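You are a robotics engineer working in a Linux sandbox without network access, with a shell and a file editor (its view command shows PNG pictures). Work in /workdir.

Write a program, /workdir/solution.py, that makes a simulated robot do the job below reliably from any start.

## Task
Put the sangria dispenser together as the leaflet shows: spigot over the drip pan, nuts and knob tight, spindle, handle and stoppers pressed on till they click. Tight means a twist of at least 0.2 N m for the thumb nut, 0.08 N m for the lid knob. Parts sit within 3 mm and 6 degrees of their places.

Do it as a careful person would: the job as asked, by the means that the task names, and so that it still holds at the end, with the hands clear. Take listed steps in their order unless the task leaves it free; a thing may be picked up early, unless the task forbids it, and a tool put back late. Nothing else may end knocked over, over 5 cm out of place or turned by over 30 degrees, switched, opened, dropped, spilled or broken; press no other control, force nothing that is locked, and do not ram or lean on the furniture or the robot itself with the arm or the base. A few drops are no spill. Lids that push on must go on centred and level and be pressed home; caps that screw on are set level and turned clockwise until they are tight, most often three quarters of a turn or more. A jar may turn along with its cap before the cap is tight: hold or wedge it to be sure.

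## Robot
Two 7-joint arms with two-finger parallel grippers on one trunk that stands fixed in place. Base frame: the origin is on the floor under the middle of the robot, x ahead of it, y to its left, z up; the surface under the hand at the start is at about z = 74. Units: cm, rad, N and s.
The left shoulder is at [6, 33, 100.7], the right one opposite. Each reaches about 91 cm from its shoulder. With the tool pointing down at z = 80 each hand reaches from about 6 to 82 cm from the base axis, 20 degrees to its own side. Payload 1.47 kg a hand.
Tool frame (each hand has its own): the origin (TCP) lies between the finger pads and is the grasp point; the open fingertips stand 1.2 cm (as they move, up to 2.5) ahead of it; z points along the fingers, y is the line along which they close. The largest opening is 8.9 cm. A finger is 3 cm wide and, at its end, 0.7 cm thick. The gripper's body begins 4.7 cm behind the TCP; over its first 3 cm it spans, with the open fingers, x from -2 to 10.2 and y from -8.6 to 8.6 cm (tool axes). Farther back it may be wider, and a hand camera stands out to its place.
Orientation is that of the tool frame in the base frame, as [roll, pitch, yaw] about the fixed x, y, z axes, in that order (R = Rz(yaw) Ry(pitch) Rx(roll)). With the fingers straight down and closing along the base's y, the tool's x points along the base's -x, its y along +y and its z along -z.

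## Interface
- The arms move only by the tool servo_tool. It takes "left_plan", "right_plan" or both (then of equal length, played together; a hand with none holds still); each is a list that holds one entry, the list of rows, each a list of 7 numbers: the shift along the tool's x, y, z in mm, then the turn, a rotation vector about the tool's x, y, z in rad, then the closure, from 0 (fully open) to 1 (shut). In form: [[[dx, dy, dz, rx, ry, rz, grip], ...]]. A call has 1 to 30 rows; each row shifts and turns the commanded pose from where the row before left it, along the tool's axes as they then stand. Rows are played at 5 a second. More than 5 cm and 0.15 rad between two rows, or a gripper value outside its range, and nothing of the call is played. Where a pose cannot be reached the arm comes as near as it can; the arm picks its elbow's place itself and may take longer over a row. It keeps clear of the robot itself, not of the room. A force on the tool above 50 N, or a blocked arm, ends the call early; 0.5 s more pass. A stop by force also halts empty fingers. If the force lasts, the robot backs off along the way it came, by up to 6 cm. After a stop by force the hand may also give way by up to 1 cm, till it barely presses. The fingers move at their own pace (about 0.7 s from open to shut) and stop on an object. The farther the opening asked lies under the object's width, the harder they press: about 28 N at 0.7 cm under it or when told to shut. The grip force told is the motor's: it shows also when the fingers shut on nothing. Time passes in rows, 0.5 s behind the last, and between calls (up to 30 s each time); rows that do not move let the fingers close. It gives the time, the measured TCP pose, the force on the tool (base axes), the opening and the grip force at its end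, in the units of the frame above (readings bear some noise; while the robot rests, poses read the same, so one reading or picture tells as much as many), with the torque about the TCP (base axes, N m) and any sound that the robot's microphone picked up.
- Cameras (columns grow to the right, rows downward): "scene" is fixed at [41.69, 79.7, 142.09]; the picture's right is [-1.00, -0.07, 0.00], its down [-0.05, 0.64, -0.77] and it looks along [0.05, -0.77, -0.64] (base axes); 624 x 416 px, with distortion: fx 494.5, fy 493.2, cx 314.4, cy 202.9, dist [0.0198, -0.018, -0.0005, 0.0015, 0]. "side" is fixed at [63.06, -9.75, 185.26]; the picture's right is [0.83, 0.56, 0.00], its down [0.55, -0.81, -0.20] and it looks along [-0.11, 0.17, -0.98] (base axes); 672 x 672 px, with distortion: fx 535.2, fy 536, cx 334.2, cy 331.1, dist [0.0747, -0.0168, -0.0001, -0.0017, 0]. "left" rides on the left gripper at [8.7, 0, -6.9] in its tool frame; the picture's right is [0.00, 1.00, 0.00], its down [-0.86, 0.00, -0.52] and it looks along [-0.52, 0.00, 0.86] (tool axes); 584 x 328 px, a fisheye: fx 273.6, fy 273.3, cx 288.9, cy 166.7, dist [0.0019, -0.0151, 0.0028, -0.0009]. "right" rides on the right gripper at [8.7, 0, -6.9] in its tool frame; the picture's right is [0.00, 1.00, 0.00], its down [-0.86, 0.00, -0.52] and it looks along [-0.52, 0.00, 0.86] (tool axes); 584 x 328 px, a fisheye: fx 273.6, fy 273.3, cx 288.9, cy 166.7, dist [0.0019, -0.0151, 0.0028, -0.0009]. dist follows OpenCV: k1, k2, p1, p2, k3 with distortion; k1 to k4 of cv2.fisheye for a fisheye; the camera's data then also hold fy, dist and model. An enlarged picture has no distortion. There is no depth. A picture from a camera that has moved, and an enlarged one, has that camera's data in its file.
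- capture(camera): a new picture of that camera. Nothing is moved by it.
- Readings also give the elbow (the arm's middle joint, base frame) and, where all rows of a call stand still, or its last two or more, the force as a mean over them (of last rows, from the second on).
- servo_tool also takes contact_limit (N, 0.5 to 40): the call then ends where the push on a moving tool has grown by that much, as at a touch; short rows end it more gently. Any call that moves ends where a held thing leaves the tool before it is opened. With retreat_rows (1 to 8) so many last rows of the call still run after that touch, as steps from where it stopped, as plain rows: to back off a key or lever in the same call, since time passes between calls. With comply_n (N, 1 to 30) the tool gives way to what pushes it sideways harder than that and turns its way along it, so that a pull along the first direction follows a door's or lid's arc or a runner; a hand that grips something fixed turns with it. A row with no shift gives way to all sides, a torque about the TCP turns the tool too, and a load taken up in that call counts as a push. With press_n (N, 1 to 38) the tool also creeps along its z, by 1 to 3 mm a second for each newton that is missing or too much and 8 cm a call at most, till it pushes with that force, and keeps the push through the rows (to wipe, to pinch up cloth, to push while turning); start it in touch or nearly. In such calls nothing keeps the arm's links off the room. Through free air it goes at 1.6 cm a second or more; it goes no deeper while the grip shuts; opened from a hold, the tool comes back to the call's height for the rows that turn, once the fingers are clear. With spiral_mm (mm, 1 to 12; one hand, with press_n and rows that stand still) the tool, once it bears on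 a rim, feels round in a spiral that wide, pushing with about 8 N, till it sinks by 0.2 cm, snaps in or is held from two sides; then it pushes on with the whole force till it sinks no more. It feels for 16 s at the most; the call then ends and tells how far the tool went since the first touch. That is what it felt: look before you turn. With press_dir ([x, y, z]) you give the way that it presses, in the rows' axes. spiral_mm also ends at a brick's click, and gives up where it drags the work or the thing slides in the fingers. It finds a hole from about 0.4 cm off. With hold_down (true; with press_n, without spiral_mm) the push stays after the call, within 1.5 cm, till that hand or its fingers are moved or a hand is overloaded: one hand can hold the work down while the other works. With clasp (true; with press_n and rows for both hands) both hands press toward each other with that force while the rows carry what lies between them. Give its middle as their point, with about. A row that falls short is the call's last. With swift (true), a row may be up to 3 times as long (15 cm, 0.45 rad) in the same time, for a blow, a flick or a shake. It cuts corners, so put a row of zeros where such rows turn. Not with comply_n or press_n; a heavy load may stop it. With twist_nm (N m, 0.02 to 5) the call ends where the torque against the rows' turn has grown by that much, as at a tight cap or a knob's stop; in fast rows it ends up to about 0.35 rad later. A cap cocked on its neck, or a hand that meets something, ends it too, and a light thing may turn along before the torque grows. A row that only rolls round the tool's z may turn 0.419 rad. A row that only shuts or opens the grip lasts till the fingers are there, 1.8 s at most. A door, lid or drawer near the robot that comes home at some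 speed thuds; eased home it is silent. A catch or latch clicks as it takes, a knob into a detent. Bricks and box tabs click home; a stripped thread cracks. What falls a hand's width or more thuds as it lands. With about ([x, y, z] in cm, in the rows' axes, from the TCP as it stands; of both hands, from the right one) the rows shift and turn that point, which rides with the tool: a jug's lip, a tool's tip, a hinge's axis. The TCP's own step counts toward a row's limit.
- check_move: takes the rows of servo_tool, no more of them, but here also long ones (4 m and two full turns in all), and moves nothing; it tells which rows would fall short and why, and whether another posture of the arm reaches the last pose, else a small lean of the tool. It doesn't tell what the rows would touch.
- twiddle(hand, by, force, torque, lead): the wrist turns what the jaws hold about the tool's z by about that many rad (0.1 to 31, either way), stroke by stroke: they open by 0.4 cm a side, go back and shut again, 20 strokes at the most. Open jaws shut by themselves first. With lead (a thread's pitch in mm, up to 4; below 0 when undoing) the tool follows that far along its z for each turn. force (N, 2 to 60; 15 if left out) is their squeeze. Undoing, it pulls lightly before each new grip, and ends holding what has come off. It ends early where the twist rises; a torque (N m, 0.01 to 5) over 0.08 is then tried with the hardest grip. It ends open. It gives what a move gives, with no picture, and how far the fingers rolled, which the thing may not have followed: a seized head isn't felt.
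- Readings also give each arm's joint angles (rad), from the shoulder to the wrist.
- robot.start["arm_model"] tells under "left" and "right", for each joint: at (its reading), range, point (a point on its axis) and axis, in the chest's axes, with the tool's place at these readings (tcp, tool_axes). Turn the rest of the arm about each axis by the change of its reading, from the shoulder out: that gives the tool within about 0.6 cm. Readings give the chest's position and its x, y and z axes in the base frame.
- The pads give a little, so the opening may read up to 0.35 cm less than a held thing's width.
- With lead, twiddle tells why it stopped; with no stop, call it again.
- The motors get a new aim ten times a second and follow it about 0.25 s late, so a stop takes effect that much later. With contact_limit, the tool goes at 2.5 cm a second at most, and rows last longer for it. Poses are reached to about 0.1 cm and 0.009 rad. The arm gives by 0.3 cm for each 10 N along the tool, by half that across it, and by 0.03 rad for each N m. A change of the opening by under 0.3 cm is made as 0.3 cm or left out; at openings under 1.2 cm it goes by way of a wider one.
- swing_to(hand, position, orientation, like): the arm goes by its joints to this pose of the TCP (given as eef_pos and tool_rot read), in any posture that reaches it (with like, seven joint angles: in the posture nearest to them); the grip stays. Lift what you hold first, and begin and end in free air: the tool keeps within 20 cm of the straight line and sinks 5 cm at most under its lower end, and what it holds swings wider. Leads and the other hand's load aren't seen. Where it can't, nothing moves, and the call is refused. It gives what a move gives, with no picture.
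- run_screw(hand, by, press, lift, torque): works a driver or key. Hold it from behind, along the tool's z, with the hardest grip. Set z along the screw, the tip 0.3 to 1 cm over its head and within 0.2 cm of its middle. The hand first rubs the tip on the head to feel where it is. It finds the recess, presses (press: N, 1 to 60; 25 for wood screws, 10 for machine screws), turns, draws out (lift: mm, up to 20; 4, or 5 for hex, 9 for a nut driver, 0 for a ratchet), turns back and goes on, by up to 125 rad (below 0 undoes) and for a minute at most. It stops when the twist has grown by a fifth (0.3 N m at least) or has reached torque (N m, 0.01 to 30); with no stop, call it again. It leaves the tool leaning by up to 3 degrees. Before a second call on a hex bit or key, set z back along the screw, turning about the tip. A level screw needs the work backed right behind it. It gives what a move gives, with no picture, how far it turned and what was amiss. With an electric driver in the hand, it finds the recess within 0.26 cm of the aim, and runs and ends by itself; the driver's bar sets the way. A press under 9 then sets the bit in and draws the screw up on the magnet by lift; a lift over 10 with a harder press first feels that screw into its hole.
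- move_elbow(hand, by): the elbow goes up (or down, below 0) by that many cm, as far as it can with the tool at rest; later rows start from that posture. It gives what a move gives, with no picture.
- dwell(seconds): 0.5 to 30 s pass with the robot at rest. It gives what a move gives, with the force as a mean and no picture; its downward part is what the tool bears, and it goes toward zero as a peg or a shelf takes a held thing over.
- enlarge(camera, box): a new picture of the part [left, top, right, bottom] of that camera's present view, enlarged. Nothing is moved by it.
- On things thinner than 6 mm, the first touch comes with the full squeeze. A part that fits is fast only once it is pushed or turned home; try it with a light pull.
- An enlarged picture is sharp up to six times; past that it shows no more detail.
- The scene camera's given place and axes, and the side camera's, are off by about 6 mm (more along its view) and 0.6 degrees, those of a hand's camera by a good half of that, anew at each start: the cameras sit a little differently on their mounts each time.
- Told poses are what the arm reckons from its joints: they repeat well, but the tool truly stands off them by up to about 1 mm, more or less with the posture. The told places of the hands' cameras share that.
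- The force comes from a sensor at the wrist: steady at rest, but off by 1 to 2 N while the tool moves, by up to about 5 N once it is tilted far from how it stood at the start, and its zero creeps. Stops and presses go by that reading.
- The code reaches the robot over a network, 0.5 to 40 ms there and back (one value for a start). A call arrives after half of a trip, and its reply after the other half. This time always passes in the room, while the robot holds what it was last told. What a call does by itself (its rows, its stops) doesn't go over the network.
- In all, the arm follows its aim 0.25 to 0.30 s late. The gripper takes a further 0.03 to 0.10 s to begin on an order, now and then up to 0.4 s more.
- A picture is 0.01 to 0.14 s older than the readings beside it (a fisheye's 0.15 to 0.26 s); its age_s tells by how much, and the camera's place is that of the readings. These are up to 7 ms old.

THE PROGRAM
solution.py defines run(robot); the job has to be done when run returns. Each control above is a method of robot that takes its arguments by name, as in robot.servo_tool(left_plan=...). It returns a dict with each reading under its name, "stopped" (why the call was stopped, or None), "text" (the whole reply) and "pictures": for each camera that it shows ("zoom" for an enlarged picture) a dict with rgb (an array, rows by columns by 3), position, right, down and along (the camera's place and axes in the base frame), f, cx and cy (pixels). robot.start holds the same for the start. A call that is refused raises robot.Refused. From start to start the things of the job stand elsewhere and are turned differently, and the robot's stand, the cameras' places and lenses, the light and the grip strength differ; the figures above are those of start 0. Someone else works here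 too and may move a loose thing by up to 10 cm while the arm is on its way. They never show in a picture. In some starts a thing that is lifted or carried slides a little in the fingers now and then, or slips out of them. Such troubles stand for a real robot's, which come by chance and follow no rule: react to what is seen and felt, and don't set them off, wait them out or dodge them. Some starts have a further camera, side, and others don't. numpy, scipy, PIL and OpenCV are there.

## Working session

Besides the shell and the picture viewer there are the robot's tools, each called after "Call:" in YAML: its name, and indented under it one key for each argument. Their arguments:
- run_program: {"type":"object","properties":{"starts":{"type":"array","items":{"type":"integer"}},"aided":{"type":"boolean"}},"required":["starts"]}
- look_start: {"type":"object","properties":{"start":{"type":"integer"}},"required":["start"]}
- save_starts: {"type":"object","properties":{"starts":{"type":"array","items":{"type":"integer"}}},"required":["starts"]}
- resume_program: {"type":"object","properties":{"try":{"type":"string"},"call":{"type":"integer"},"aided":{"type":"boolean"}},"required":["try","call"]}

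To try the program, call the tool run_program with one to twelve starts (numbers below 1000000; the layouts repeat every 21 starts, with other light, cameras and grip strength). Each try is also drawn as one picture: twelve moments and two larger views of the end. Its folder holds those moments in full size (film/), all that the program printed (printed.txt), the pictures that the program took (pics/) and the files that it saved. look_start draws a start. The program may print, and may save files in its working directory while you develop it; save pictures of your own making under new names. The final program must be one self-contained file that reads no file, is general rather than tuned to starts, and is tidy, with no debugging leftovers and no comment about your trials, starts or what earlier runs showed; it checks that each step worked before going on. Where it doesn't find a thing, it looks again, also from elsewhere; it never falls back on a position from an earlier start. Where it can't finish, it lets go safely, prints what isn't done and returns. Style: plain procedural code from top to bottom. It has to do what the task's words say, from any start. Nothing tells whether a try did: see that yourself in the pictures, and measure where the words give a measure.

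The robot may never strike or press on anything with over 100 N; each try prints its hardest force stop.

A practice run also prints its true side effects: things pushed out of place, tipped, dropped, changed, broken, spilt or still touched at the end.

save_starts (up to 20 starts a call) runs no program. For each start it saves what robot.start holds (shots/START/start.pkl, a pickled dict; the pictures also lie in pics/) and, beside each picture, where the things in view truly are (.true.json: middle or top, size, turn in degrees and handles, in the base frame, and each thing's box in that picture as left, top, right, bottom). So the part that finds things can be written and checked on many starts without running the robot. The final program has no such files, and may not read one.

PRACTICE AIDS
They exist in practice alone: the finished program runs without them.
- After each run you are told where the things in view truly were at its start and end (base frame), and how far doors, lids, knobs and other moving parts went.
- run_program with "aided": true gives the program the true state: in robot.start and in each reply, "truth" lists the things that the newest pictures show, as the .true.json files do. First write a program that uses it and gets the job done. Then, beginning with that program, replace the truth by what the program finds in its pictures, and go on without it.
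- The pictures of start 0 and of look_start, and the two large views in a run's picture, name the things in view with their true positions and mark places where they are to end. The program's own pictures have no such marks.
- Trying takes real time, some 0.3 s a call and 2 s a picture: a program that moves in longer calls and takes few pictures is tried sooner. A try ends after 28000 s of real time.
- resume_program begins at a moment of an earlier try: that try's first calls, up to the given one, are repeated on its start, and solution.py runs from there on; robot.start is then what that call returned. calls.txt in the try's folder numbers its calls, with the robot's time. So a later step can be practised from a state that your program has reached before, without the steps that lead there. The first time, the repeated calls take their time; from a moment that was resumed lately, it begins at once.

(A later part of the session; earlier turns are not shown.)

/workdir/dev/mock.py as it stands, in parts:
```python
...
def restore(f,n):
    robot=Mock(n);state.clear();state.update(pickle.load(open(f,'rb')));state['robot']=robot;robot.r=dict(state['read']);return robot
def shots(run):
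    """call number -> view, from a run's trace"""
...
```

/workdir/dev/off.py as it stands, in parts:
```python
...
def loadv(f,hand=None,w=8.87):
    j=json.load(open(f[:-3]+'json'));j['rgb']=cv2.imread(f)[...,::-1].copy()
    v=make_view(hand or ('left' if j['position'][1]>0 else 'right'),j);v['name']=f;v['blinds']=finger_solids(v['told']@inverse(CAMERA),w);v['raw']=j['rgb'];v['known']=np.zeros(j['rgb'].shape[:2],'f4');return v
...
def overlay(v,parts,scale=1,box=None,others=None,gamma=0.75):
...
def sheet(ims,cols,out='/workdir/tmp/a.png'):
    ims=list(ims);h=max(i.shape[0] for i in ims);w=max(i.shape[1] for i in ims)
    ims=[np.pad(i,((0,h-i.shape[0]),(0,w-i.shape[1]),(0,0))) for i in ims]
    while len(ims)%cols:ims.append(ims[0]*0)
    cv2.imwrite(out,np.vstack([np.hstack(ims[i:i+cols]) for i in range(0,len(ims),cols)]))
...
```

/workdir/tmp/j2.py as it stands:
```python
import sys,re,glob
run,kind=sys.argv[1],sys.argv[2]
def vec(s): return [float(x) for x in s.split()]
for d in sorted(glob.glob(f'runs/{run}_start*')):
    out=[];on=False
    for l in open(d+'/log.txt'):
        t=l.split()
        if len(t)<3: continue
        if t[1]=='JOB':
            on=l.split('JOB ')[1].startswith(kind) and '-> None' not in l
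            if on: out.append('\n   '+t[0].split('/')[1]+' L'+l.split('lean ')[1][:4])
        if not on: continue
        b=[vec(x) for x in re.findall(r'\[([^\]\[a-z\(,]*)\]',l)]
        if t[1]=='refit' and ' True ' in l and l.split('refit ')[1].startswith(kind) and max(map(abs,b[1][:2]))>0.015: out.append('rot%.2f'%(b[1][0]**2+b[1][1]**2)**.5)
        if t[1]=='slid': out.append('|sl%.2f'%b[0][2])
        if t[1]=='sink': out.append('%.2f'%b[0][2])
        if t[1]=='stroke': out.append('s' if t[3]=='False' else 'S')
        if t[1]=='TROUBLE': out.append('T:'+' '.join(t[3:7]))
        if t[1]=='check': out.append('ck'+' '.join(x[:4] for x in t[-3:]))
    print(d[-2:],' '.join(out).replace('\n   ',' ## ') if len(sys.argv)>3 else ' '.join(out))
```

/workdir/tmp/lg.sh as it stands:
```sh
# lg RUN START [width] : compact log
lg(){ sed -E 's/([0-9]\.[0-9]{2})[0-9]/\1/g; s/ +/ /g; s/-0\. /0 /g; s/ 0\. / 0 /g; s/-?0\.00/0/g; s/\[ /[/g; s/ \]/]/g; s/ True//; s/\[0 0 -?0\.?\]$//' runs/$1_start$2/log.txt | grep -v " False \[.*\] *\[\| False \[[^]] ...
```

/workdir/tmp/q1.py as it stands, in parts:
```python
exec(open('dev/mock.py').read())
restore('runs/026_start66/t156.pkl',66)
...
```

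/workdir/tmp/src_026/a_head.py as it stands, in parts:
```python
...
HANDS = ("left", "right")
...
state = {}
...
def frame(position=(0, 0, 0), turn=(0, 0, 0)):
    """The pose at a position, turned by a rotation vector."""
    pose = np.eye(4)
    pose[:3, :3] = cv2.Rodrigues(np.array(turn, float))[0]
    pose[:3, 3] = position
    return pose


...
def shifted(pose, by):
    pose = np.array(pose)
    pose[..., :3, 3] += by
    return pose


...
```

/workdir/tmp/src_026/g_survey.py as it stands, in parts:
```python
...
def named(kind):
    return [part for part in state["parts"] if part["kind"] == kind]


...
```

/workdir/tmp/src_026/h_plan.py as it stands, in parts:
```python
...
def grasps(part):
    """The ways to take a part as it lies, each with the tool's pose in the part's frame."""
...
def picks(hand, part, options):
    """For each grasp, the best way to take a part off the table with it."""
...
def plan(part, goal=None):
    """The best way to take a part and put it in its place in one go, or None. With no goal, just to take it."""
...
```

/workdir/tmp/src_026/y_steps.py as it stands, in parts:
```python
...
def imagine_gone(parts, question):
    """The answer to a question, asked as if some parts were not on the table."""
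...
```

View /workdir/tmp/a.png

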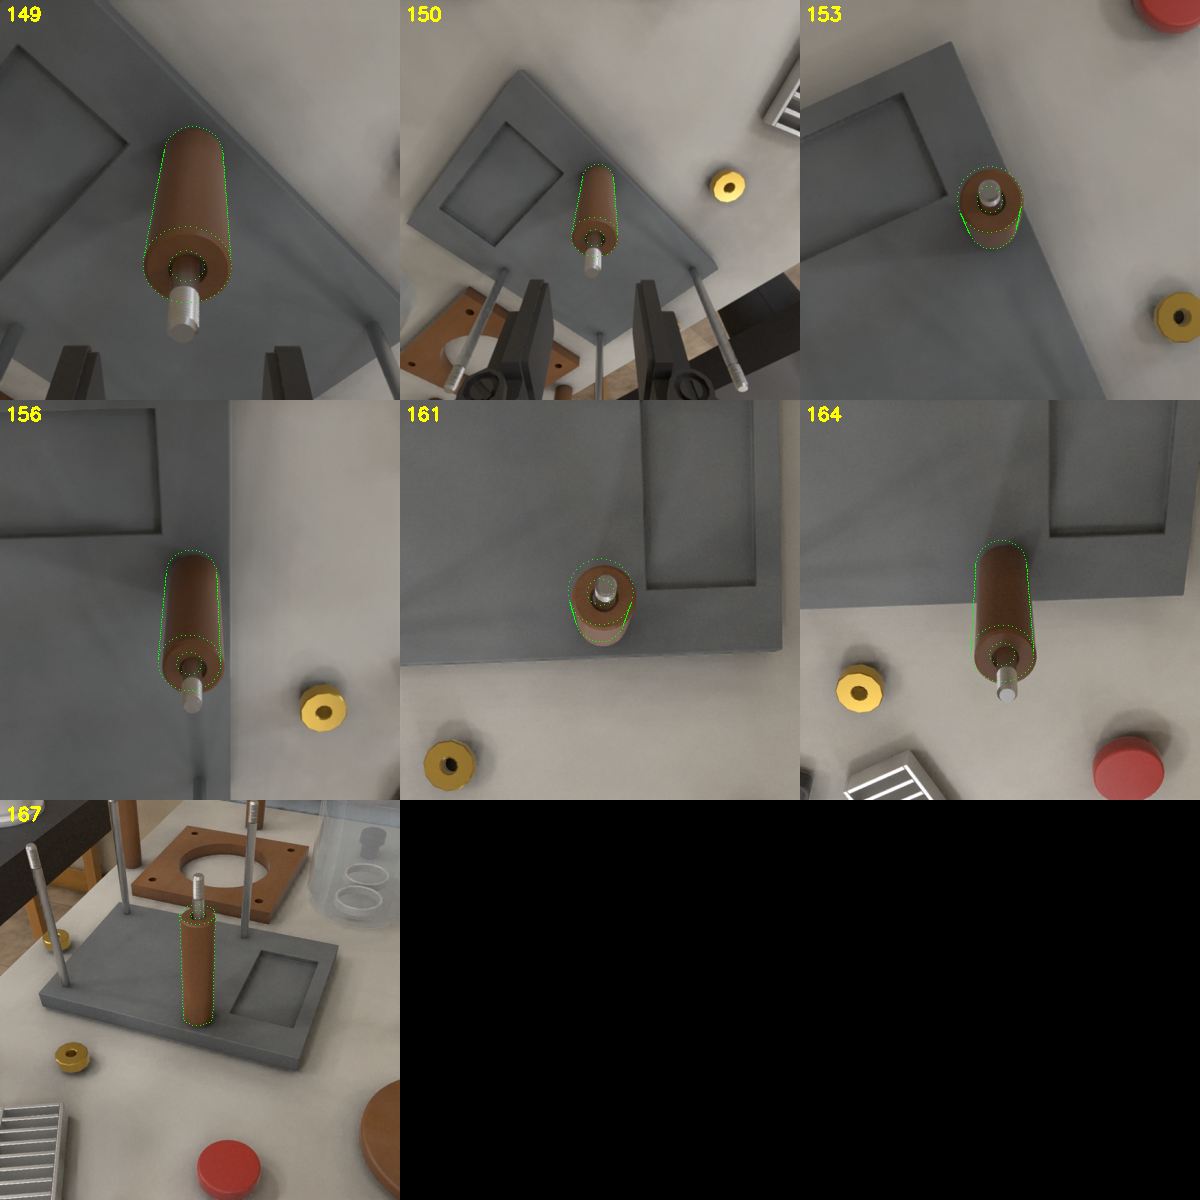

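```bash
cd /workdir && . tmp/lg.sh; lg 026 57 200 | sed -n '/STEP 13/,/Traceback/p' | uniq | head -40; cat src/f_move.py
```

```text
1074/653 STEP 13 spindle cpu 118 19:03:21
1074/653 JOB spindle -> jar left cost 1.49 tilt 0 lean 0.60 [74.23 -6.51 74.72] [38.25 -17.12 88.7]
1084/659 refit jar 0.54 [0.10 -0.15 0] 
1094/666 refit spindle 0.61 [0.02 0.11 0] [0 0 -0.03]
1101/670 take spindle left False 2.37 2.40 [0.03 0.01 0.01]
1107/672 swing refused left [0.44 0.6 0.05 1.20 -0.20 0.75 0.29] [1.16 -0.24 0 2.11 -0.66 0.82 -2.03]
1110/673 TROUBLE the spindle slipped out of the fingers
1121/683 search spindle 0 [([64.6, -9.9, 74.7], np.float64(0.2), 0.47, 0.74), ([65.0, -9.0, 74.0], np.float64(1.0), 0.31, 0.4), ([66.0, -6.6, 74.0], np.float64(1.0), 0.3, 0.38), ([66.9, -8.8, 74.7], n
1138/694 match spindle [64.65 -9.90 74.72] [0.47 0.84 0.24] 0.37 0.58 144
1138/694 match spindle [66.15 -6.91 74.] [0. 0 1.] 0.28 0.25 -97
1138/694 match spindle [65.10 -9.04 74.] [0. 0 1.] 0.20 0.23 -112
1138/694 match spindle [67.05 -9.22 74.72] [-0.94 0.20 0.24] 0.19 0.23 -143
1138/694 confirm spindle [64.65 -9.90 74.72] [0.47 0.84 0.24]
1138/694 TROUBLE there is no way to bring the spindle to its place
1138/694 Traceback (most recent call last):


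# ---------------------------------------------------------------- moving and looking

def call(name, **arguments):
    """Makes a call and keeps its readings. A held part goes along with its hand."""
    reply = getattr(state["robot"], name)(**arguments)
    state["read"].update(reply, pictures=reply.get("pictures", {}))
    state["heard"] += reply["text"].count("heard: snap") + reply["text"].count("heard: click")
    trace(name, arguments, reply)  # DEV
    for hand in HANDS:
        held = state[hand]["held"]
        if held:
            move_part(held["part"], tool_pose(hand) @ held["pose"])
            if reading(hand, "width") < max(0.5 * held["width"], held["width"] - 0.8):
                held["width"], held["part"]["lost"] = 0.0, True
                raise Trouble(f"the {held['part']['kind']} slipped out of the fingers")
    return reply


def reading(hand, name):
    return np.array(state["read"][f"{hand}_{name}"], float)


def tool_pose(hand):
    return frame(reading(hand, "eef_pos"), Rotation.from_euler("xyz", reading(hand, "tool_rot")).as_rotvec())


def other(hand):
    return HANDS[hand == "left"]


def family(part):
    """A part and all that is mounted on it."""
    return [part] + [member for child in state["parts"] if child["on"] is part for member in family(child)]


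def without(parts, left_out):
    return [part for part in parts if not any(part is one for one in left_out)]


def move_part(part, pose):
    change = pose @ inverse(part["pose"])
    for member in family(part):
        member["pose"] = change @ member["pose"]


def carried(hand):
    return family(state[hand]["held"]["part"]) if state[hand]["held"] else []


def known_parts(*left_out):
    return without([part for part in state["parts"] if not part["lost"]], left_out)


def obstacles(*left_out):
    return state["room"] + solids_of(known_parts(*left_out))


def robot_balls(hand, joints, width):
    tools = links(hand, joints)[1]
    return np.concatenate([placed_balls(tools, np.vstack([finger_balls(width), body_balls(width)])),
                           arm_balls(hand, joints)], -2)


def whole_arm(hand, joints):
    """Balls around all of an arm and the trunk, as the other arm has to keep clear of them."""
    trunk = [(0, 0, z, 8) for z in range(90, 150, 10)]
    return np.vstack([robot_balls(hand, joints, reading(hand, "width")) + [0, 0, 0, 1], shoulder_balls(hand, joints), trunk])


def load_balls(hand):
    """Points on what a hand carries, in the tool's frame."""
    points = apply(inverse(tool_pose(hand)), part_points(carried(hand))) if carried(hand) else np.zeros((0, 3))
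    return at_height(points, 0)


def clearance(hand, joints, other_arm):
    """How far an arm and its load keep from everything else, in each of many postures."""
    balls = np.concatenate([robot_balls(hand, joints, reading(hand, "width")),
                            placed_balls(links(hand, joints)[1], load_balls(hand))], 1)
    return np.minimum(gap(balls, obstacles(*carried(hand))), gap_between(balls, other_arm))


def swing(hand, goal):
    """Goes straight to a posture, in as many swings as keep the tool near their chords."""
    start = reading(hand, "joint angles")
    ends = links(hand, np.linspace(start, goal, 3))[1][:, :3, 3]
    sag = ends[:, 2].min() < ends[::2, 2].min() - 3
    for joints in np.linspace(start, goal, 2 + int(sag or np.linalg.norm(ends[1] - ends[::2].mean(0)) > 14))[1:]:
        tool = links(hand, joints)[1]
        try:
            reply = call("swing_to", hand=hand, position=tool[:3, 3].tolist(), like=joints.tolist(),
                         orientation=Rotation.from_matrix(tool[:3, :3]).as_euler("xyz").tolist())
        except state["robot"].Refused:
            log("swing refused", hand, start, joints)  # DEV
            move(hand, *links(hand, np.linspace(reading(hand, "joint angles"), joints, 12))[1][1:])
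            continue
        if reply["stopped"]:
            raise Trouble(f"a swing was stopped: {reply['stopped']}")


def detours(hand, end):
    """Postures above and behind one end of a way."""
    tool = links(hand, end)[1]
    inward = unit((state[hand]["points"][0] - tool[:3, 3]) * [1, 1, 0])
    aside = np.cross(UP, inward)
    shifts = [high * UP + way for high in (3, 8, 15, 24) for way in (0, 6 * inward, -6 * inward, 6 * aside, -6 * aside)]
    joints, room = solve(hand, [backed(tool, 6)] + [shifted(tool, by) for by in shifts], end)
    raised = [end + by * np.array([0, -1, 0, 0, 0, 1, 0]) for by in (0.1, 0.25, 0.5)]
    return [*joints[room > 0.03], *raised, np.r_[end[0], state[hand]["home"][1:6], end[6]]]


def route(hand, goal):
    """The quickest clear way to a posture: straight, or by way of raised postures. None if there is none."""
    start = reading(hand, "joint angles")
    other_arm = whole_arm(other(hand), reading(other(hand), "joint angles"))
    stops = np.array([start, goal, state[hand]["home"], *detours(hand, start), *detours(hand, goal)])
    room = clearance(hand, stops, other_arm)
    stops = np.vstack([stops[:2], stops[2:][room[2:] > min(room[:2].min(), 1)]])
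    margins = {}

    def margin(a, b):
        """The share of the wanted clearance that a swing keeps. Near the way's ends less is wanted."""
        if (a, b) not in margins:
            steps = np.linspace(stops[a], stops[b], 3 + int(np.abs(stops[a] - stops[b]).max() / 0.025))
            tools = links(hand, steps)[1][:, :3, 3]
            wanted, allowed = np.full(len(steps), 2.5), np.zeros(len(steps))
            for end in (0, 1):
                apart = np.linalg.norm(tools - links(hand, stops[end])[1][:3, 3], axis=1)
                wanted = np.minimum(wanted, np.clip(room[end] - 0.2, 0.05, 1.5) + 0.15 * apart)
                allowed = np.minimum(allowed, room[end] - 0.3 + 0.15 * apart if end in (a, b) else 0)
            margins[a, b] = ((clearance(hand, steps, other_arm) - allowed) / wanted).min()
        return margins[a, b]

    for share in (1, 0.6, 0.3):
        times = 0.7 + cdist(stops, stops, "chebyshev")
        while (before := dijkstra(times, indices=0, return_predecessors=True)[1])[1] >= 0:
            way = [1]
            while way[0]:
                way.insert(0, before[way[0]])
            swings = sorted(sorted(pair) for pair in zip(way, way[1:]))
            blocked = next((pair for pair in swings if margin(*pair) < share), None)
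            if blocked is None:
                return stops[way[1:]]
            times[blocked, blocked[::-1]] = np.inf
    return None


def travel(hand, goal, alone=True):
    """Takes an arm through free air to a posture, the other arm out of its way first."""
    if alone:
        park(other(hand))
    if np.abs(goal - reading(hand, "joint angles")).max() < 0.01:
        return
    stops = route(hand, goal)
    if stops is None:
        raise Trouble(f"the {hand} arm has no clear way")
    for joints in stops:
        swing(hand, joints)


def park(hand):
    if np.linalg.norm((tool_pose(hand) - links(hand, state[hand]["home"])[1])[:3, 3]) > 2:
        travel(hand, state[hand]["home"], alone=False)


def play(hand, rows, **options):
    """Plays rows on one hand. Only a stop that the options ask for is no trouble."""
    for first in range(0, len(rows), 30):
        plan = [[*map(float, row), state[hand]["grip"]] for row in rows[first:first + 30]]
        reply = call("servo_tool", **{hand + "_plan": [plan]}, **options)
        if reply["stopped"] and not options:
            raise Trouble(f"a move was stopped: {reply['stopped']}")
        if reply["stopped"]:
            break
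    return reply


def move(hand, *poses, step=4.0, turn=0.14, may_fall_short=False, **options):
    """Takes the tool through some poses on straight lines. Tells whether a touch or a twist ended it."""
    rows, last = [], tool_pose(hand)
    for pose in poses:
        change = inverse(last) @ pose
        shift, swivel = change[:3, 3], rotvec(change)
        count = int(max(np.linalg.norm(shift) / step, np.linalg.norm(swivel) / turn)) + 1
        rows += [np.r_[10 * shift @ frame(turn=swivel * i / count)[:3, :3], swivel] / count for i in range(count)]
        last = pose
    stopped = play(hand, rows, **options)["stopped"]
    if not (stopped or options or may_fall_short) and np.linalg.norm((tool_pose(hand) - last)[:3, 3]) > 1:
        raise Trouble(f"the {hand} arm fell short")
    return bool(stopped)


def centre(hand, point, target):
    """Shifts the tool, without turning it, till a point of its frame is at a target."""
    for gain in (1, 0.7, 0.6):
        miss = target - apply(tool_pose(hand), point)
        if np.linalg.norm(miss * [1, 1, 0.5]) < 0.05:
            break
        move(hand, shifted(tool_pose(hand), gain * miss))


def set_opening(hand, width):
    state[hand]["grip"] = float(np.clip(1 - width / OPEN, 0, 1))
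    call("servo_tool", **{hand + "_plan": [[[0, 0, 0, 0, 0, 0, state[hand]["grip"]]]]})


def snap(hand, box):
    view = make_view(hand, call("enlarge", camera=hand, box=[int(edge) for edge in box])["pictures"]["zoom"])
    view["blinds"] = finger_solids(tool_pose(hand), reading(hand, "width"))
    return view


def look(hand, point, radius):
    """An enlarged view of what lies around a point, from where the hand is."""
    if "zoom" not in state["read"].get("pictures", ()):
        call("dwell", seconds=0.5)
    lens = state[hand]["lens"]
    local = apply(inverse(tool_pose(hand) @ CAMERA), point)
    pixel = [lens["cx"], lens["cy"]] + lens["f"] * np.arccos(unit(local)[2]) * unit(local[:2])
    half = int(np.clip(lens["f"] * np.arctan(radius / np.linalg.norm(local)), 50, 150))
    pixel = np.clip(np.rint(pixel), half, np.array(lens["rgb"].shape[1::-1]) - half)
    return snap(hand, np.r_[pixel - half, pixel + half])


def viewpoints(hand, point, far, seen):
    """Postures that have a point in clear sight from so far away, best first, with their costs and tool poses."""
    leans = np.repeat([-0.1, 0.2, 0.45, 0.7, 0.95, 1.2], 16)
    tools = np.array([pointing(i * np.pi / 8, lean) for i, lean in enumerate(leans)])
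    sight = (tools @ CAMERA @ frame(turn=(0.2, 0, 0)))[:, :3, 2]
    tools = shifted(tools, point - far * sight - (tools @ CAMERA)[:, :3, 3])
    joints, room = solve(hand, tools)
    solids = solids_of(known_parts(*seen, *carried(hand)))
    rays = point - sight[:, None] * np.linspace(3, far, 30)[:, None]
    cost = np.arccos(-sight[:, 2]) + 0.08 * np.abs(joints - reading(hand, "joint angles")).max(1)
    cost += 2 * (1 - distance(rays, solids, 2.0).min(1) / 2)
    cost += 2 * ramp(apply(tools, [0, 0, -24.7])[:, 0], 15, 0)
    fits = (room > 0.1) & (clearance(hand, joints, whole_arm(other(hand), state[other(hand)]["home"])) > 2.5)
    return [(cost[i], hand, joints[i], tools[i]) for i in np.argsort(cost) if fits[i]]


def look_around(point, radius, count, hands=HANDS, seen=(), unlike=()):
    """Views of a place from several sides."""
    far = np.clip(18 + 2 * radius, 24, 45)
    options = [option for hand in hands for option in viewpoints(hand, point, far, seen)]
    views = []
    for _ in range(min(count, len(options))):
        taken = [unit(camera(view)[:3, 3] - point) for view in [*unlike, *views]]
        costs = [cost + sum(3 * max(0, 0.6 - np.linalg.norm(unit((tool @ CAMERA)[:3, 3] - point) - way)) for way in taken)
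                 + 0.5 * (bool(views) and hand != views[-1]["hand"]) for cost, hand, _, tool in options]
        _, hand, joints, _ = options.pop(int(np.argmin(costs)))
        travel(hand, joints)
        views.append(look(hand, point, radius))
    return views
```

```bash
cd /workdir && export OMP_NUM_THREADS=1 OPENBLAS_NUM_THREADS=1; grep -E "^(67[0-3]) " runs/026_start57/trace.txt | cut -c1-330; cat > tmp/q2.py <<'E'
exec(open('dev/mock.py').read())
restore('runs/026_start57/t694.pkl',57)
sh=shots('runs/026_start57'); ks=[k for k in sorted(sh) if 674<k<700]
sp=named('spindle')[0]
ims=[]
for k in ks:
    v=loadv(*sh[k]); im=overlay(v,[sp],400/584,[0,0,584,584])[:400,:400].copy(); cv2.putText(im,str(k),(5,20),0,0.6,(0,255,255),2); ims.append(im)
sheet(ims,3)
for p in state['parts']: print(p['kind'],p['pose'][:3,3].round(1),p['on'] and p['on']['kind'],p['lost'])
print(plan(sp))
for h in HANDS: print(h,[round(float(c[0]),1) for c in picks(h,sp,grasps(sp))])
E
python tmp/q2.py
```

```text
670 1101.2 servo l 1  e[71.34, -5.57, 77.33] t[3.14, -0.6, -0.284] w[0.7, -0.3, 0.3] t[0.01, 0.11, -0.02] w2.37 | 
671 1103.3 servo l 4 {'contact_limit': 12} e[71.32, -5.53, 81.37] t[3.14, -0.6, -0.284] w[0.7, -0.4, 0.1] t[0.02, 0.11, -0.01] w2.37 | 
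672 1106.6 swing l 0  e[74.29, -0.34, 105.41] t[3.138, -0.599, -0.283] w[1.0, -0.4, 0.0] t[0.02, 0.11, -0.01] w2.37 | 
673 1109.5 servo l 30  e[60.84, -8.81, 109.07] t[-2.59, -0.278, -1.438] w[1.0, -0.2, 0.7] t[0.01, 0.17, -0.03] w0.0 | heard: thud stopped in row 11 (left hand): the held thing left the tool; the commanded pose is now the measured one
leaflet [78.2  2.9 74.8] None False
base [ 45.  -16.4  74. ] None False
shelf [ 48.7 -16.   85.3] base False
lid [ 78.8 -29.1  74. ] None False
basket [ 68.6 -47.2  74. ] None False
leg [ 42.8 -23.3  75.8] base False
leg [54.5 -8.7 75.8] base False
leg [ 56.  -21.8  75.8] base False
leg [ 41.4 -10.1  75.8] base False
blue stopper [ 51.8 -45.2  74. ] None False
red stopper [ 79.1 -45.5  74. ] None False
ice tube [ 72.8 -14.2  74. ] None False
pan [ 37.  -17.3  75.3] base False
nut [ 41.4 -10.1  86.7] base False
nut [54.5 -8.7 86.7] base False
nut [ 42.8 -23.3  86.7] base False
nut [ 56.  -21.8  86.7] base False
knob [74.3 21.  74. ] None False
grate [ 37.  -17.3  75.7] pan False
handle [ 52.5 -52.8  74.9] None False
jar [ 48.8 -16.1  85.9] base False
spindle [64.7 -9.9 74.7] None False
None
left [inf, inf, inf, inf, inf, inf, inf, inf, inf, inf, inf, inf, inf, inf, inf, inf, inf, inf, inf, inf, inf, inf, inf, inf, inf, inf, inf, inf, inf, inf, inf, inf, inf, inf, inf, inf, inf, inf, inf, inf, inf, inf, inf, inf, inf, inf]
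right [inf, inf, inf, inf, inf, inf, inf, inf, inf, inf, inf, inf, inf, inf, inf, inf, inf, inf, inf, inf, inf, inf, inf, inf, inf, inf, inf, inf, inf, inf, inf, inf, inf, inf, inf, inf, inf, inf, inf, inf, inf, inf, inf, inf, inf, inf]
```

View /workdir/tmp/a.png

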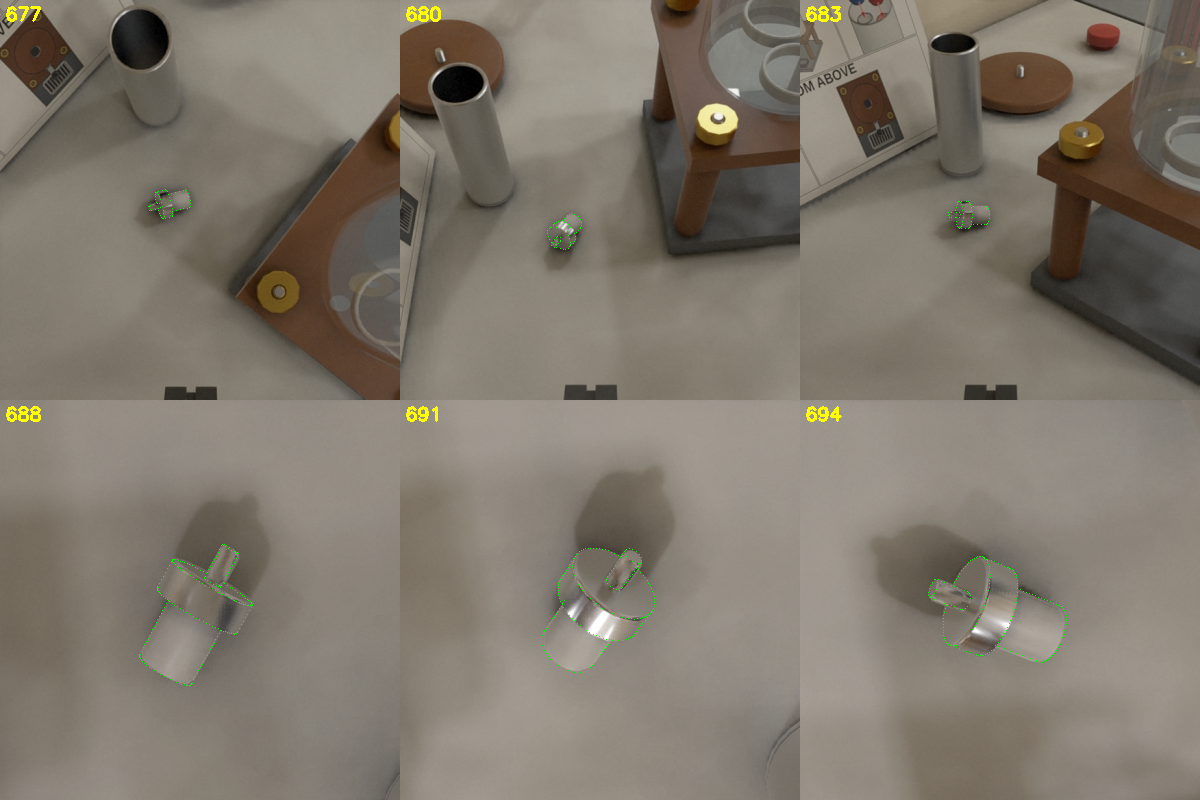

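```bash
cd /workdir && export OMP_NUM_THREADS=1 OPENBLAS_NUM_THREADS=1; cat src/e_hand.py src/b_kin.py | head -170; cat > tmp/q3.py <<'E'
exec(open('dev/mock.py').read())
restore('runs/026_start57/t694.pkl',57)
sp=named('spindle')[0]
tube=named('ice tube')[0]
P=sp['pose'].copy()
for dy in (-0.8,-0.6,-0.4,-0.2,0,0.2,0.4,0.6,0.8,1.2,1.57):
    sp['pose']=frame(P[:3,3],(0,0,dy))@shifted(P,-P[:3,3])
    a=plan(sp); b=imagine_gone([tube],lambda:plan(sp)); c=imagine_gone([tube,named('jar')[0]],lambda:plan(sp))
    print(dy,*[j and (j['hand'],round(j['cost'],2)) for j in (a,b,c)])
E
python tmp/q3.py
```

```text
# ---------------------------------------------------------------- the robot's shape

CAMERA = frame((8.72, 0, -6.91), (0, -0.543, 0)) @ spin(np.pi / 2)


def tip(width):
    """How far the fingertips stand ahead of the TCP at an opening."""
    return np.sqrt(5.5 ** 2 - (width / 2 - 0.9) ** 2) - 3.0


def finger_solids(tool, width):
    end = tip(width)
    return [(tool, shape) for side in (-1, 1) for shape in (
        slab(end - 3.9, end + 0.05, 1.6, 0.4, y=side * (width / 2 + 0.42)),
        slab(end - 7, end - 0.8, 1.1, 0.8, y=side * (width / 2 + 0.85)),
        slab(end - 9, end - 3.8, 1.2, 2.0, y=side * (width / 2 + 2.2)))]


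def finger_balls(width):
    """Balls (x, y, z, radius) that fill the fingers, in the tool's frame."""
    y, z = width / 2, tip(width)
    one = [(x, y + 0.35, z - 0.35, 0.35) for x in (-1.15, -0.4, 0.4, 1.15)]
    one += [(x, y + out, z, 0) for x in (-1.5, 1.5) for out in (0, 0.7)]
    one += [(x, y + 0.65, z - back, 0.65) for x in (-0.85, 0.85) for back in (1.4, 2.4, 3.4)]
    return np.vstack([one, np.multiply(one, [1, -1, 1, 1])])


def body_balls(width):
    """Balls that fill the knuckles, the gripper's body and its camera."""
    y, z = width / 2, tip(width)
    one = [(x, y + 0.8, z - 4.4, 0.7) for x in (-0.7, 0.7)]
    one += list(np.linspace((0, y + 1.3, z - 4.7, 0.75), (0, 4.6 + 0.35 * width, -4.3 - 0.029 * width ** 2, 1.0), 4))
    one += [(x, side, -5.4, 0.8) for x in (-1.3, 2.1) for side in (1.5, 4.2)]
    one += [(0.4, 3.2, -7.6, 2.5), (0, 1.8, -11, 3.5), (-4.7, 0.9, -8.8, 1.1)]
    middle = [(0.4, 0, -7.2, 2.6), (0, 0, -15, 4.3), (0, 0, -19.5, 4.8), (0, 0, -24.7, 5.5), (-4, 0, -10.8, 2.2),
              (9.4, 0, -8.1, 2.5), (6.5, 0, -10.2, 1.6), (4.2, 0, -11.8, 1.6)]
    return np.vstack([one, np.multiply(one, [1, -1, 1, 1]), middle])


def placed_balls(poses, balls):
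    centres = apply(poses, balls[:, :3])
    return np.concatenate([centres, np.broadcast_to(balls[:, 3:], (*centres.shape[:-1], 1))], -1)


def arm_balls(hand, joints):
    """Balls around the forearm and the elbow, in the base frame, wide enough for the elbow's own sway."""
    arm = state[hand]
    back = unit(arm["axes"][4] * ((arm["points"][3] - arm["points"][4]) @ arm["axes"][4]))
    balls = [(*(arm["points"][4] + length * back), 6.5 + length / 12) for length in (0, 7, 14, 21, 28)]
    return placed_balls(links(hand, joints)[0][..., 3, :, :], np.array(balls + [(*arm["points"][3], 10)]))


def shoulder_balls(hand, joints):
    """Balls around an arm's column and upper arm."""
    shoulder, elbow = state[hand]["points"][0], arm_balls(hand, joints)[-1, :3]
    return at_height(np.vstack([np.linspace(shoulder - 20 * UP, shoulder, 3), np.linspace(shoulder, elbow, 4)]), 11)


def part_points(parts):
    """Points all over some parts, in the base frame."""
    points = []
    for pose, shape in solids_of(parts):
        low, high = rims(shape)
        for share in np.linspace(0, 1, 2 + int((shape[3] - shape[2]) / 2.5)):
            loop = low + share * (high - low)
            points.append(apply(pose, along(np.vstack([loop, loop[:1]]), min(2, shape[4] + 0.3))[0]))
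    return np.vstack(points)


def lowest(parts):
    return part_points(parts)[:, 2].min()


def gap(balls, solids, within=3.0):
    """For each set of balls, how far it keeps from the solids, up to within."""
    if not balls.size:
        return np.zeros(balls.shape[:-2])
    reach = within + balls[..., 3].max()
    return np.minimum((distance(balls[..., :3], solids, reach) - balls[..., 3]).min(-1), within)


def gap_between(balls, others):
    """For each set of balls, how far it keeps from other balls."""
    apart = cdist(balls[..., :3].reshape(-1, 3), others[:, :3]) - others[:, 3]
    return (apart.min(1).reshape(balls.shape[:-1]) - balls[..., 3]).min(-1)


# ---------------------------------------------------------------- the arms

def read_arms(start):
    """Keeps each arm's joints as twists in the base frame, and its camera's lens."""
    chest = frame(start["chest position"])
    chest[:3, :3] = np.array(start["chest axes"]).T
    for hand in HANDS:
        model = start["arm_model"][hand]
        axes = unit(np.array(model["axis"]) @ chest[:3, :3].T)
        points = apply(chest, model["point"])
        twists = np.zeros((7, 4, 4))
        twists[:, :3, :3] = np.cross(np.eye(3), axes[:, None])
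        twists[:, :3, 3] = np.cross(points, axes)
        tool = frame(model["tcp"])
        tool[:3, :3] = Rotation.from_matrix(np.array(model["tool_axes"]).T).as_matrix()
        state[hand] = dict(at=np.array(model["at"]), range=np.array(model["range"]), axes=axes, points=points,
                           twists=twists, tool=chest @ tool, grip=0.0, held=None, mount=np.zeros(6),
                           lens=start["pictures"][hand])


def links(hand, joints):
    """How each link has moved from the model's posture, and the tool's pose."""
    arm = state[hand]
    turn = (np.asarray(joints) - arm["at"])[..., None, None]
    moved = np.eye(4) + np.sin(turn) * arm["twists"] + (1 - np.cos(turn)) * (arm["twists"] @ arm["twists"])
    for i in range(1, 7):
        moved[..., i, :, :] = moved[..., i - 1, :, :] @ moved[..., i, :, :]
    return moved, moved[..., 6, :, :] @ arm["tool"]


def solve(hand, poses, seed=None):
    """Elbow-up joint angles for many tool poses, and each posture's room to its limits (rad)."""
    arm = state[hand]
    poses = np.reshape(poses, (-1, 4, 4))
    joints = np.tile([0.0, 0.2, 0.0, 1.7, 0.0, 1.2, 0.0] if seed is None else np.zeros(7), (len(poses), 1))
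    if seed is None:
        aim = poses[:, :3, 3] - 20 * poses[:, :3, 2] - arm["points"][0]
        joints[:, 0] = np.arctan2(aim[:, 1], aim[:, 0]) * np.sign(arm["axes"][0, 2])
        moved, tool = links(hand, joints)
        roll = np.swapaxes(tool[:, :3, :3], 1, 2) @ poses[:, :3, :3]
        joints[:, 6] = np.arctan2(roll[:, 1, 0] - roll[:, 0, 1], roll[:, 0, 0] + roll[:, 1, 1]) * roll_sign(hand)
    else:
        joints += seed
    free = np.array([1, 1, 0, 1, 1, 1, 1])
    busy = np.arange(len(poses))
    for _ in range(25):
        moved, tool = links(hand, joints[busy])
        miss = np.hstack([(poses[busy, :3, 3] - tool[:, :3, 3]) / 30,
                          rotvec(poses[busy] @ np.swapaxes(tool * [1, 1, 1, 0], 1, 2))])
        off = np.abs(miss).max(1) > 1e-3
        busy, moved, tool, miss = busy[off], moved[off], tool[off], miss[off]
        if not len(busy):
            break
        axes = np.einsum("njab,jb->nja", moved[..., :3, :3], arm["axes"])
        points = np.einsum("njab,jb->nja", moved[..., :3, :3], arm["points"]) + moved[..., :3, 3]
        slope = np.concatenate([np.cross(axes, tool[:, None, :3, 3] - points) / 30, axes], 2) * free[:, None]
        step = (slope @ np.linalg.solve(np.swapaxes(slope, 1, 2) @ slope + 1e-3 * np.eye(6), miss[..., None]))[..., 0]
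        joints[busy] += step / np.maximum(1, np.abs(step).max(1, keepdims=True) / 0.5)
        joints[:, 3] = np.maximum(joints[:, 3], STRETCHED)
    if seed is None:
        joints[:, 6] = wrap(joints[:, 6])
    room = np.minimum(joints - arm["range"][:, 0], arm["range"][:, 1] - joints).min(1)
    room = np.minimum(room, np.minimum(joints[:, 3] - STRETCHED, joints[:, 5]))
    room[busy] = -1
    return joints, room


def roll_sign(hand):
    return np.sign(state[hand]["axes"][6] @ state[hand]["tool"][:3, 2])
-0.8 ('left', np.float64(1.61)) ('left', np.float64(1.57)) ('right', np.float64(1.05))
-0.6 ('left', np.float64(1.76)) ('left', np.float64(1.66)) ('right', np.float64(1.03))
-0.4 None None ('right', np.float64(1.02))
-0.2 None None ('right', np.float64(1.0))
0 None None ('right', np.float64(0.98))
0.2 ('left', np.float64(0.78)) ('left', np.float64(0.78)) ('left', np.float64(0.78))
0.4 ('left', np.float64(0.73)) ('left', np.float64(0.73)) ('left', np.float64(0.73))
0.6 ('left', np.float64(0.78)) ('left', np.float64(0.78)) ('left', np.float64(0.78))
0.8 ('left', np.float64(0.95)) ('left', np.float64(0.95)) ('left', np.float64(0.95))
1.2 None ('left', np.float64(1.5)) ('right', np.float64(1.34))
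1.57 None ('left', np.float64(1.43)) ('right', np.float64(1.27))
```

```bash
cd /workdir && . tmp/lg.sh; for x in "53:fingers missed" "56:jar is not" "59:fell short" "60:fingers missed" "53:jar slipped"; do n=${x%%:*}; echo "== $n"; lg 026 $n 170 | grep -v " match " | grep -B7 -A9 "${x##*:}"; done
```

```text
== 53
1441/904 refit red stopper 0.69 [0. 0 0.11] 
1441/904 check red stopper 0.69 0.11 0
1452/909 press red stopper [0.07 0.03 0.17] [-0.5 0.2 2.2] 4 3
1455/911 STEP 19 knob cpu 133 19:14:01
1455/911 JOB lid -> None right cost 1.38 tilt 0 lean 0.25 [82.42 -37.24 74.] [42.36 14.72 74.]
1462/916 refit lid 0.94 [0.06 -0.04 0] 
1469/920 take lid right False 0.0 0.80 [-0.01 -0.02 -0.02]
1472/922 TROUBLE the fingers missed the lid
1486/932 search lid 0 [([84.4, -32.5, 74.0], np.float64(1.0), 0.76, 0.76)]
1500/943 confirm lid [84.38 -32.48 74.] [0. 0 1.]
1500/943 JOB lid -> None right cost 1.50 tilt 0 lean 0.35 [84.38 -32.48 74.] [42.36 14.72 74.]
1512/949 refit lid 0.95 [0.03 0.04 0] 
1520/953 take lid right False 0.71 0.80 [0 0.03 -0.09]
1533/959 refit lid 0.93 [-0.15 0.05 -0.47] 
1533/959 slid [-0.05 0.02 -0.64] sight [0.32 -0.19 -0.92]
[0.05 0.05 -0.22]
1544/968 refit lid 0.96 [-0.04 0.05 0] [0. 0 0.]
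== 56
988/608 refit pan 0.82 [-0.13 -0.02 0.02] [0 0.02 0]
988/608 check pan 0.82 0.02 0.02
994/614 refit pan 0.77 [-0.09 0.03 0] 
994/614 refit grate 0.86 [-0.06 -0.02 -0.01] 
994/614 check grate 0.86 -0.01 0
994/614 STEP 12 jar cpu 102 18:58:26
994/614 JOB jar -> base left cost 0.61 tilt 0 lean 0 [72.82 10.24 74.] [56.80 -7.55 85.9]
1000/619 TROUBLE the jar is not where it was
1014/628 search jar 0 [([69.8, 6.9, 74.0], np.float64(1.0), 0.43, 0.52), ([69.8, 6.9, 74.0], np.float64(1.0), 0.35, 0.41), ([69.8, 7.2, 74.0], np.float64(1.0), 0.29, 0.43
1038/640 confirm jar [69.82 6.93 74.] [0 0 1.]
1038/640 JOB jar -> base left cost 0.59 tilt 0 lean 0 [69.82 6.93 74.] [56.80 -7.55 85.9]
1048/646 refit jar 0.59 [0.01 -0.02 0] 
1054/649 take jar left False 0.47 0.60 [0.07 -0.02 0.05]
1061/656 refit jar 0.65 [0.06 0.03 0.25] 
1061/656 slid [0 0 0.3] sight [-0.47 -0.45 -0.75]
1061/657 refit base 0.69 [-0.02 0 0] [0. 0 0]
[0.01 0 0.34]
== 59
1202/721 slid [-0.03 0 -0.13] sight [-0.47 0.79 -0.37]
1202/722 refit jar 0.58 [0.01 0.07 0] [0 0. 0]
[-0.01 -0.04 0.18]
1213/730 refit jar 0.59 [-0.01 0.04 0] 
1213/730 refit spindle 0.65 [0 0 0.10] 
1213/730 check spindle 0.65 0.10 0
1246/745 press spindle [0.16 0.10 -0.15] [-6.1 -2.4 21.4] 1 0
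1252/748 TROUBLE the right arm fell short
1279/762 press spindle [0 0.01 -0.01] [-1. 0.7 1.1] 1 0
1284/765 STEP 14 handle cpu 143 19:06:40
1284/765 JOB handle -> None right cost 4.80 tilt 0 lean 0.15 [34.48 -5.51 74.88] [55.38 -18.45 74.88]
1296/772 refit handle 0.68 [-0.01 -0.02 0] [0 0. 0]
1303/775 take handle right False 1.96 1.95 [0.07 -0.03 -0.02]
1315/781 refit handle 0.63 [-0.09 -0.04 0] 
1315/781 slid [0 -0.04 0.04] sight [-0.79 -0.01 -0.60]
[-0.04 -0.02 0.07]
1323/788 refit handle 0.65 [-0.12 0 0] [0 0 -0.01]
== 60
1522/980 refit lid 0.94 [0.05 0.07 0.04] 
1522/980 slid [0.04 0.06 -0.05] sight [-0.20 0.04 -0.97]
[0.03 0.08 -0.06]
1532/990 refit lid 0.86 [0.07 0.21 0] 
1532/990 JOB knob -> lid left cost 0.72 tilt 0 lean 0 [76.81 31.32 74.] [47.37 20.73 75.8]
1546/998 refit knob 0.40 [0.04 -0.03 0] 
1554/1003 take knob left False 0.0 3.15 [-0.05 0.02 -0.06]
1556/1005 TROUBLE the fingers missed the knob
1571/1015 search knob 0 [([78.1, 23.8, 74.0], np.float64(1.0), 0.65, 0.68)]
1586/1025 confirm knob [78.09 23.82 74.] [0 0 1.]
1586/1025 JOB knob -> None left cost 1.78 tilt 0 lean 0.08 [78.09 23.82 74.] [39.01 -19.76 74.]
1595/1029 refit knob 0.37 [-0.03 -0.02 0] 
1603/1034 take knob left False 3.2 3.15 [0.11 -0.05 0.05]
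1619/1040 refit knob 0.54 [0 0.20 -0.07] 
1619/1040 slid [0.02 0.03 0.06] sight [-0.37 0.63 -0.67]
[0.01 -0.08 0.06]
1628/1047 refit knob 0.43 [0.01 0.04 0] [0. 0 0.]
== 53
1016/626 refit pan 0.75 [-0.12 0.07 0] 
1016/626 refit grate 0.97 [-0.05 -0.01 -0.05] 
1016/626 check grate 0.97 -0.05 0
1016/626 STEP 12 jar cpu 103 18:59:44
1016/626 JOB jar -> base right cost 0.57 tilt 0 lean 0 [66.18 5.16 74.] [55.94 -12.59 85.9]
1023/631 refit jar 0.63 [-0.06 0.01 0] 
1030/635 take jar right False 0.48 0.60 [-0.04 -0.04 -0.05]
1035/637 TROUBLE the jar slipped out of the fingers
1046/647 search jar 0 [([64.8, 6.3, 74.0], np.float64(1.0), 0.47, 0.57), ([64.8, 6.3, 74.0], np.float64(1.0), 0.36, 0.44), ([66.0, 11.6, 74.0], np.float64(1.0), 0.29, 0.3
1071/658 confirm jar [64.75 6.20 74.] [0 0 1.]
1071/658 JOB jar -> base right cost 0.54 tilt 0 lean 0 [64.75 6.20 74.] [55.94 -12.59 85.9]
1084/665 refit jar 0.63 [0.09 0.08 0] 
1093/670 take jar right False 0.48 0.60 [0 0.06 -0.06]
1101/677 refit jar 0.65 [-0.05 -0.11 0.03] 
1101/677 slid [-0.08 -0.1 -0.03] sight [-0.49 0.43 -0.75]
1101/678 refit base 0.67 [-0.03 -0.05 0] [0 0. 0]
[0.07 0.02 0.02]
```

```bash
cd /workdir && grep -E "^(73[5-9]|74[0-9]|75[0-3]) " runs/026_start59/trace.txt | cut -c1-360; python tmp/j2.py 026 spindle 1 2>/dev/null | cut -c1-200;  python tmp/j2.py 026 handle 1 2>/dev/null| cut -c1-200; python tmp/j2.py 026 grate 1 2>/dev/null| cut -c1-200
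```

```text
735 1225.5 swing r 0  e[53.65, -33.62, 112.75] t[3.1, -0.028, 1.568] w[-0.8, 0.4, 0.2] t[-0.07, -0.12, 0.02] w0.0 | 
736 1228.1 swing r 0  e[60.85, 1.02, 98.68] t[-3.138, 0.002, 3.14] w[-0.6, 0.3, -0.1] t[-0.06, -0.11, 0.03] w0.0 | 
737 1229.1 servo l 1  e[48.55, 6.96, 105.64] t[-3.142, 0.201, 1.176] w[-0.3, 0.4, -0.3] t[-0.06, -0.04, 0.06] w0.0 | 
738 1232.5 servo l 21 {'contact_limit': 3} e[48.56, 6.91, 104.32] t[3.14, 0.199, 1.176] w[-0.4, 0.8, 1.0] t[-0.04, -0.04, 0.05] w0.0 | stopped in row 14 (left hand): the force on the tool changed by as much as was asked; the commanded pose now lies on the row's line, as far along as t
739 1234.7 servo l 8 {'hold_down': True, 'press_n': 15, 'press_dir': [0.1976891650459072, -0.001561221524333467, 0.9802635138628817]} e[48.57, 6.9, 104.27] t[3.131, 0.199, 1.174] w[-5.9, 3.8, 14.8] t[0.0, 0.04, 0.07] w0.0 | 
740 1235.7 servo r 1  e[60.85, 1.02, 96.81] t[-3.138, 0.002, 3.14] w[-0.2, 0.5, 0.4] t[-0.07, -0.05, 0.03] w0.0 | 
741 1236.5 servo r 1  e[60.81, 1.14, 96.81] t[-3.138, 0.002, 3.14] w[-0.4, 0.4, 0.5] t[-0.07, -0.09, 0.02] w0.0 | 
742 1237.3 servo r 1  e[60.82, 1.13, 96.83] t[-3.138, 0.002, 3.14] w[-0.4, 0.5, 0.4] t[-0.07, -0.07, 0.02] w0.0 | 
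743 1238.2 servo r 1  e[60.82, 1.03, 96.9] t[-3.14, 0.002, 3.14] w[-1.0, 0.8, 0.1] t[-0.12, -0.15, 0.03] w0.0 | 
744 1244.7 servo r 30 {'contact_limit': 18.0} e[60.98, 1.15, 94.6] t[3.138, 0.012, -3.142] w[-5.4, -1.5, 16.7] t[-0.23, 0.06, 0.04] w0.0 | heard: snap
745 1246.1 servo r 4 {'contact_limit': 18.0} e[61.01, 1.17, 94.57] t[3.136, 0.016, 3.14] w[-6.1, -2.4, 21.4] t[-0.28, 0.04, 0.04] w0.0 | 
746 1247.7 servo r 1  e[60.79, 0.99, 95.03] t[-3.136, -0.014, 3.142] w[-0.7, 0.5, 0.1] t[-0.07, -0.12, 0.02] w0.0 | 
747 1249.8 servo r 1 {'contact_limit': 30} e[60.82, 1.09, 98.76] t[3.14, -0.002, 3.141] w[-0.8, 0.7, -0.1] t[-0.11, -0.13, 0.02] w0.0 | 
748 1252.4 servo l 2 {'contact_limit': 30} e[48.54, 7.0, 108.11] t[-3.138, 0.203, 1.18] w[-0.5, 0.4, -0.4] t[-0.07, -0.04, 0.06] w0.0 | 
749 1253.2 servo l 1  e[48.53, 6.99, 108.1] t[-3.138, 0.203, 1.18] w[-0.4, 0.4, -0.4] t[-0.06, -0.04, 0.06] w0.0 | 
750 1254.0 servo r 1  e[60.86, 1.08, 98.73] t[3.14, -0.002, 3.141] w[-0.8, 0.5, -0.1] t[-0.09, -0.13, 0.02] w0.0 | 
751 1256.8 swing r 0  e[53.76, -33.41, 112.76] t[3.1, -0.009, 1.574] w[-0.9, 0.7, 0.0] t[-0.11, -0.16, 0.03] w0.0 | 
752 1258.6 swing r 0  e[29.99, -48.02, 114.0] t[-3.141, -0.099, 0.0] w[-0.6, 0.5, 0.3] t[-0.08, -0.1, 0.02] w0.0 | 
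753 1259.5 swing l 0  e[48.57, 6.98, 109.09] t[-3.138, 0.203, 1.18] w[-0.3, 0.8, -0.2] t[-0.11, -0.04, 0.06] w0.0 | 
51  ## 619 L0.75 |sl-0.02 0.32 ck0.66 0.11 0.00
52  ## 673 L0.15 |sl0.04 0.56 ck0.75 0.15 0.00
53  ## 688 L0.60 |sl-0.61 0.98 ck0.38 -0.6 0.00 ck0.32 -0.2 0.00
54  ## 613 L0.75 |sl-0.05 0.24 ck0.74 0.14 0.00
55  ## 771 L0.60 |sl-0.43 0.33 ck0.71 0.07 0.00
56  ## 669 L0.75 |sl-0.12 0.21 ck0.62 0.11 0.00
57  ## 653 L0.60 T:spindle slipped out of T:is no way to T:is no way to T:is no way to T:is no way to T:is no way to T:is no way to T:is no way to T:is no way to
58  ## 686 L0.75 |sl-0.02 0.32 ck0.67 0.11 0.00
59  ## 701 L0.90 |sl-0.14 0.19 ck0.65 0.10 0.00 T:right arm fell short
60  ## 690 L0.60 |sl0.20 0.71 ck0.67 0.16 0.00
65  ## 687 L0.75 |sl-0.06 0.30 ck0.64 0.12 0.00
66 
51  ## 670 L0.60 |sl-0.06 0.27 ck0.61 0.24 0.00
52  ## 723 L0.75 |sl-0.09 0.31 ck0.61 0.33 0.00
53  ## 737 L0.45 |sl-0.40 -0.06 ck0.47 0.25 0.00
54  ## 657 L0.90 |sl-0.06 0.77 0.90 0.78 0.92 0.74 0.96 0.82 0.98 0.87 0.94 0.99 |sl-0.09 0.12 ck0.59 0.17 0.00
55  ## 822 L0.90 |sl-0.08 0.95 0.99 0.91 0.82 0.99 0.99 0.98 0.27 ck0.58 0.29 0.00
56  ## 716 L0.60 |sl-0.78 -0.21 ck0.49 0.33 0.00
57 
58  ## 734 L0.30 |sl-0.40 -0.09 ck0.55 0.02 0.00
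59  ## 788 L0.75 |sl-0.26 0.96 0.93 0.99 1.00 0.99 0.76 1.03 0.96 0.97 1.01 0.98 |sl-0.04 0.92 0.92 0.95 0.93 0.91 0.17 ck0.56 0.29 0.00
60  ## 761 L0.90 rot0.04 |sl0.01 1.00 1.07 0.34 ck0.46 0.32 0.00
65  ## 758 L0.75 |sl-0.11 0.87 0.98 1.02 1.06 0.92 1.07 1.11 1.06 1.04 1.02 1.06 |sl-0.07 0.83 1.03 0.84 0.85 1.03 1.00 1.00 1.01 1.01 0.27 ck0.61 0.41 0.00
66 
51  ## 526 L0.00 |sl-0.12 0.23 ck0.97 -0.0 0.00
52  ## 570 L0.00 |sl0.10 0.43 ck0.83 -0.0 0.00
53  ## 543 L0.00 |sl-0.00 0.44 ck0.96 -0.0 0.00
54  ## 514 L0.00 |sl-0.10 0.26 ck0.96 -0.0 0.01
55  ## 664 L0.08 |sl-0.06 0.37 ck0.85 0.05 0.00
56  ## 544 L0.00 |sl0.15 0.54 ck0.75 0.00 0.00
57  ## 560 L0.00 |sl0.11 0.55 ck0.92 -0.0 0.00
58  ## 585 L0.00 |sl0.02 0.38 ck0.90 0.13 0.00
59  ## 568 L0.08 |sl-0.03 1.13 1.13 0.24 ck0.95 -0.1 0.00
60  ## 592 L0.00 |sl-0.01 0.44 ck0.91 -0.0 0.00
65  ## 580 L0.00 |sl0.00 0.39 ck0.77 0.03 0.00
66 
```

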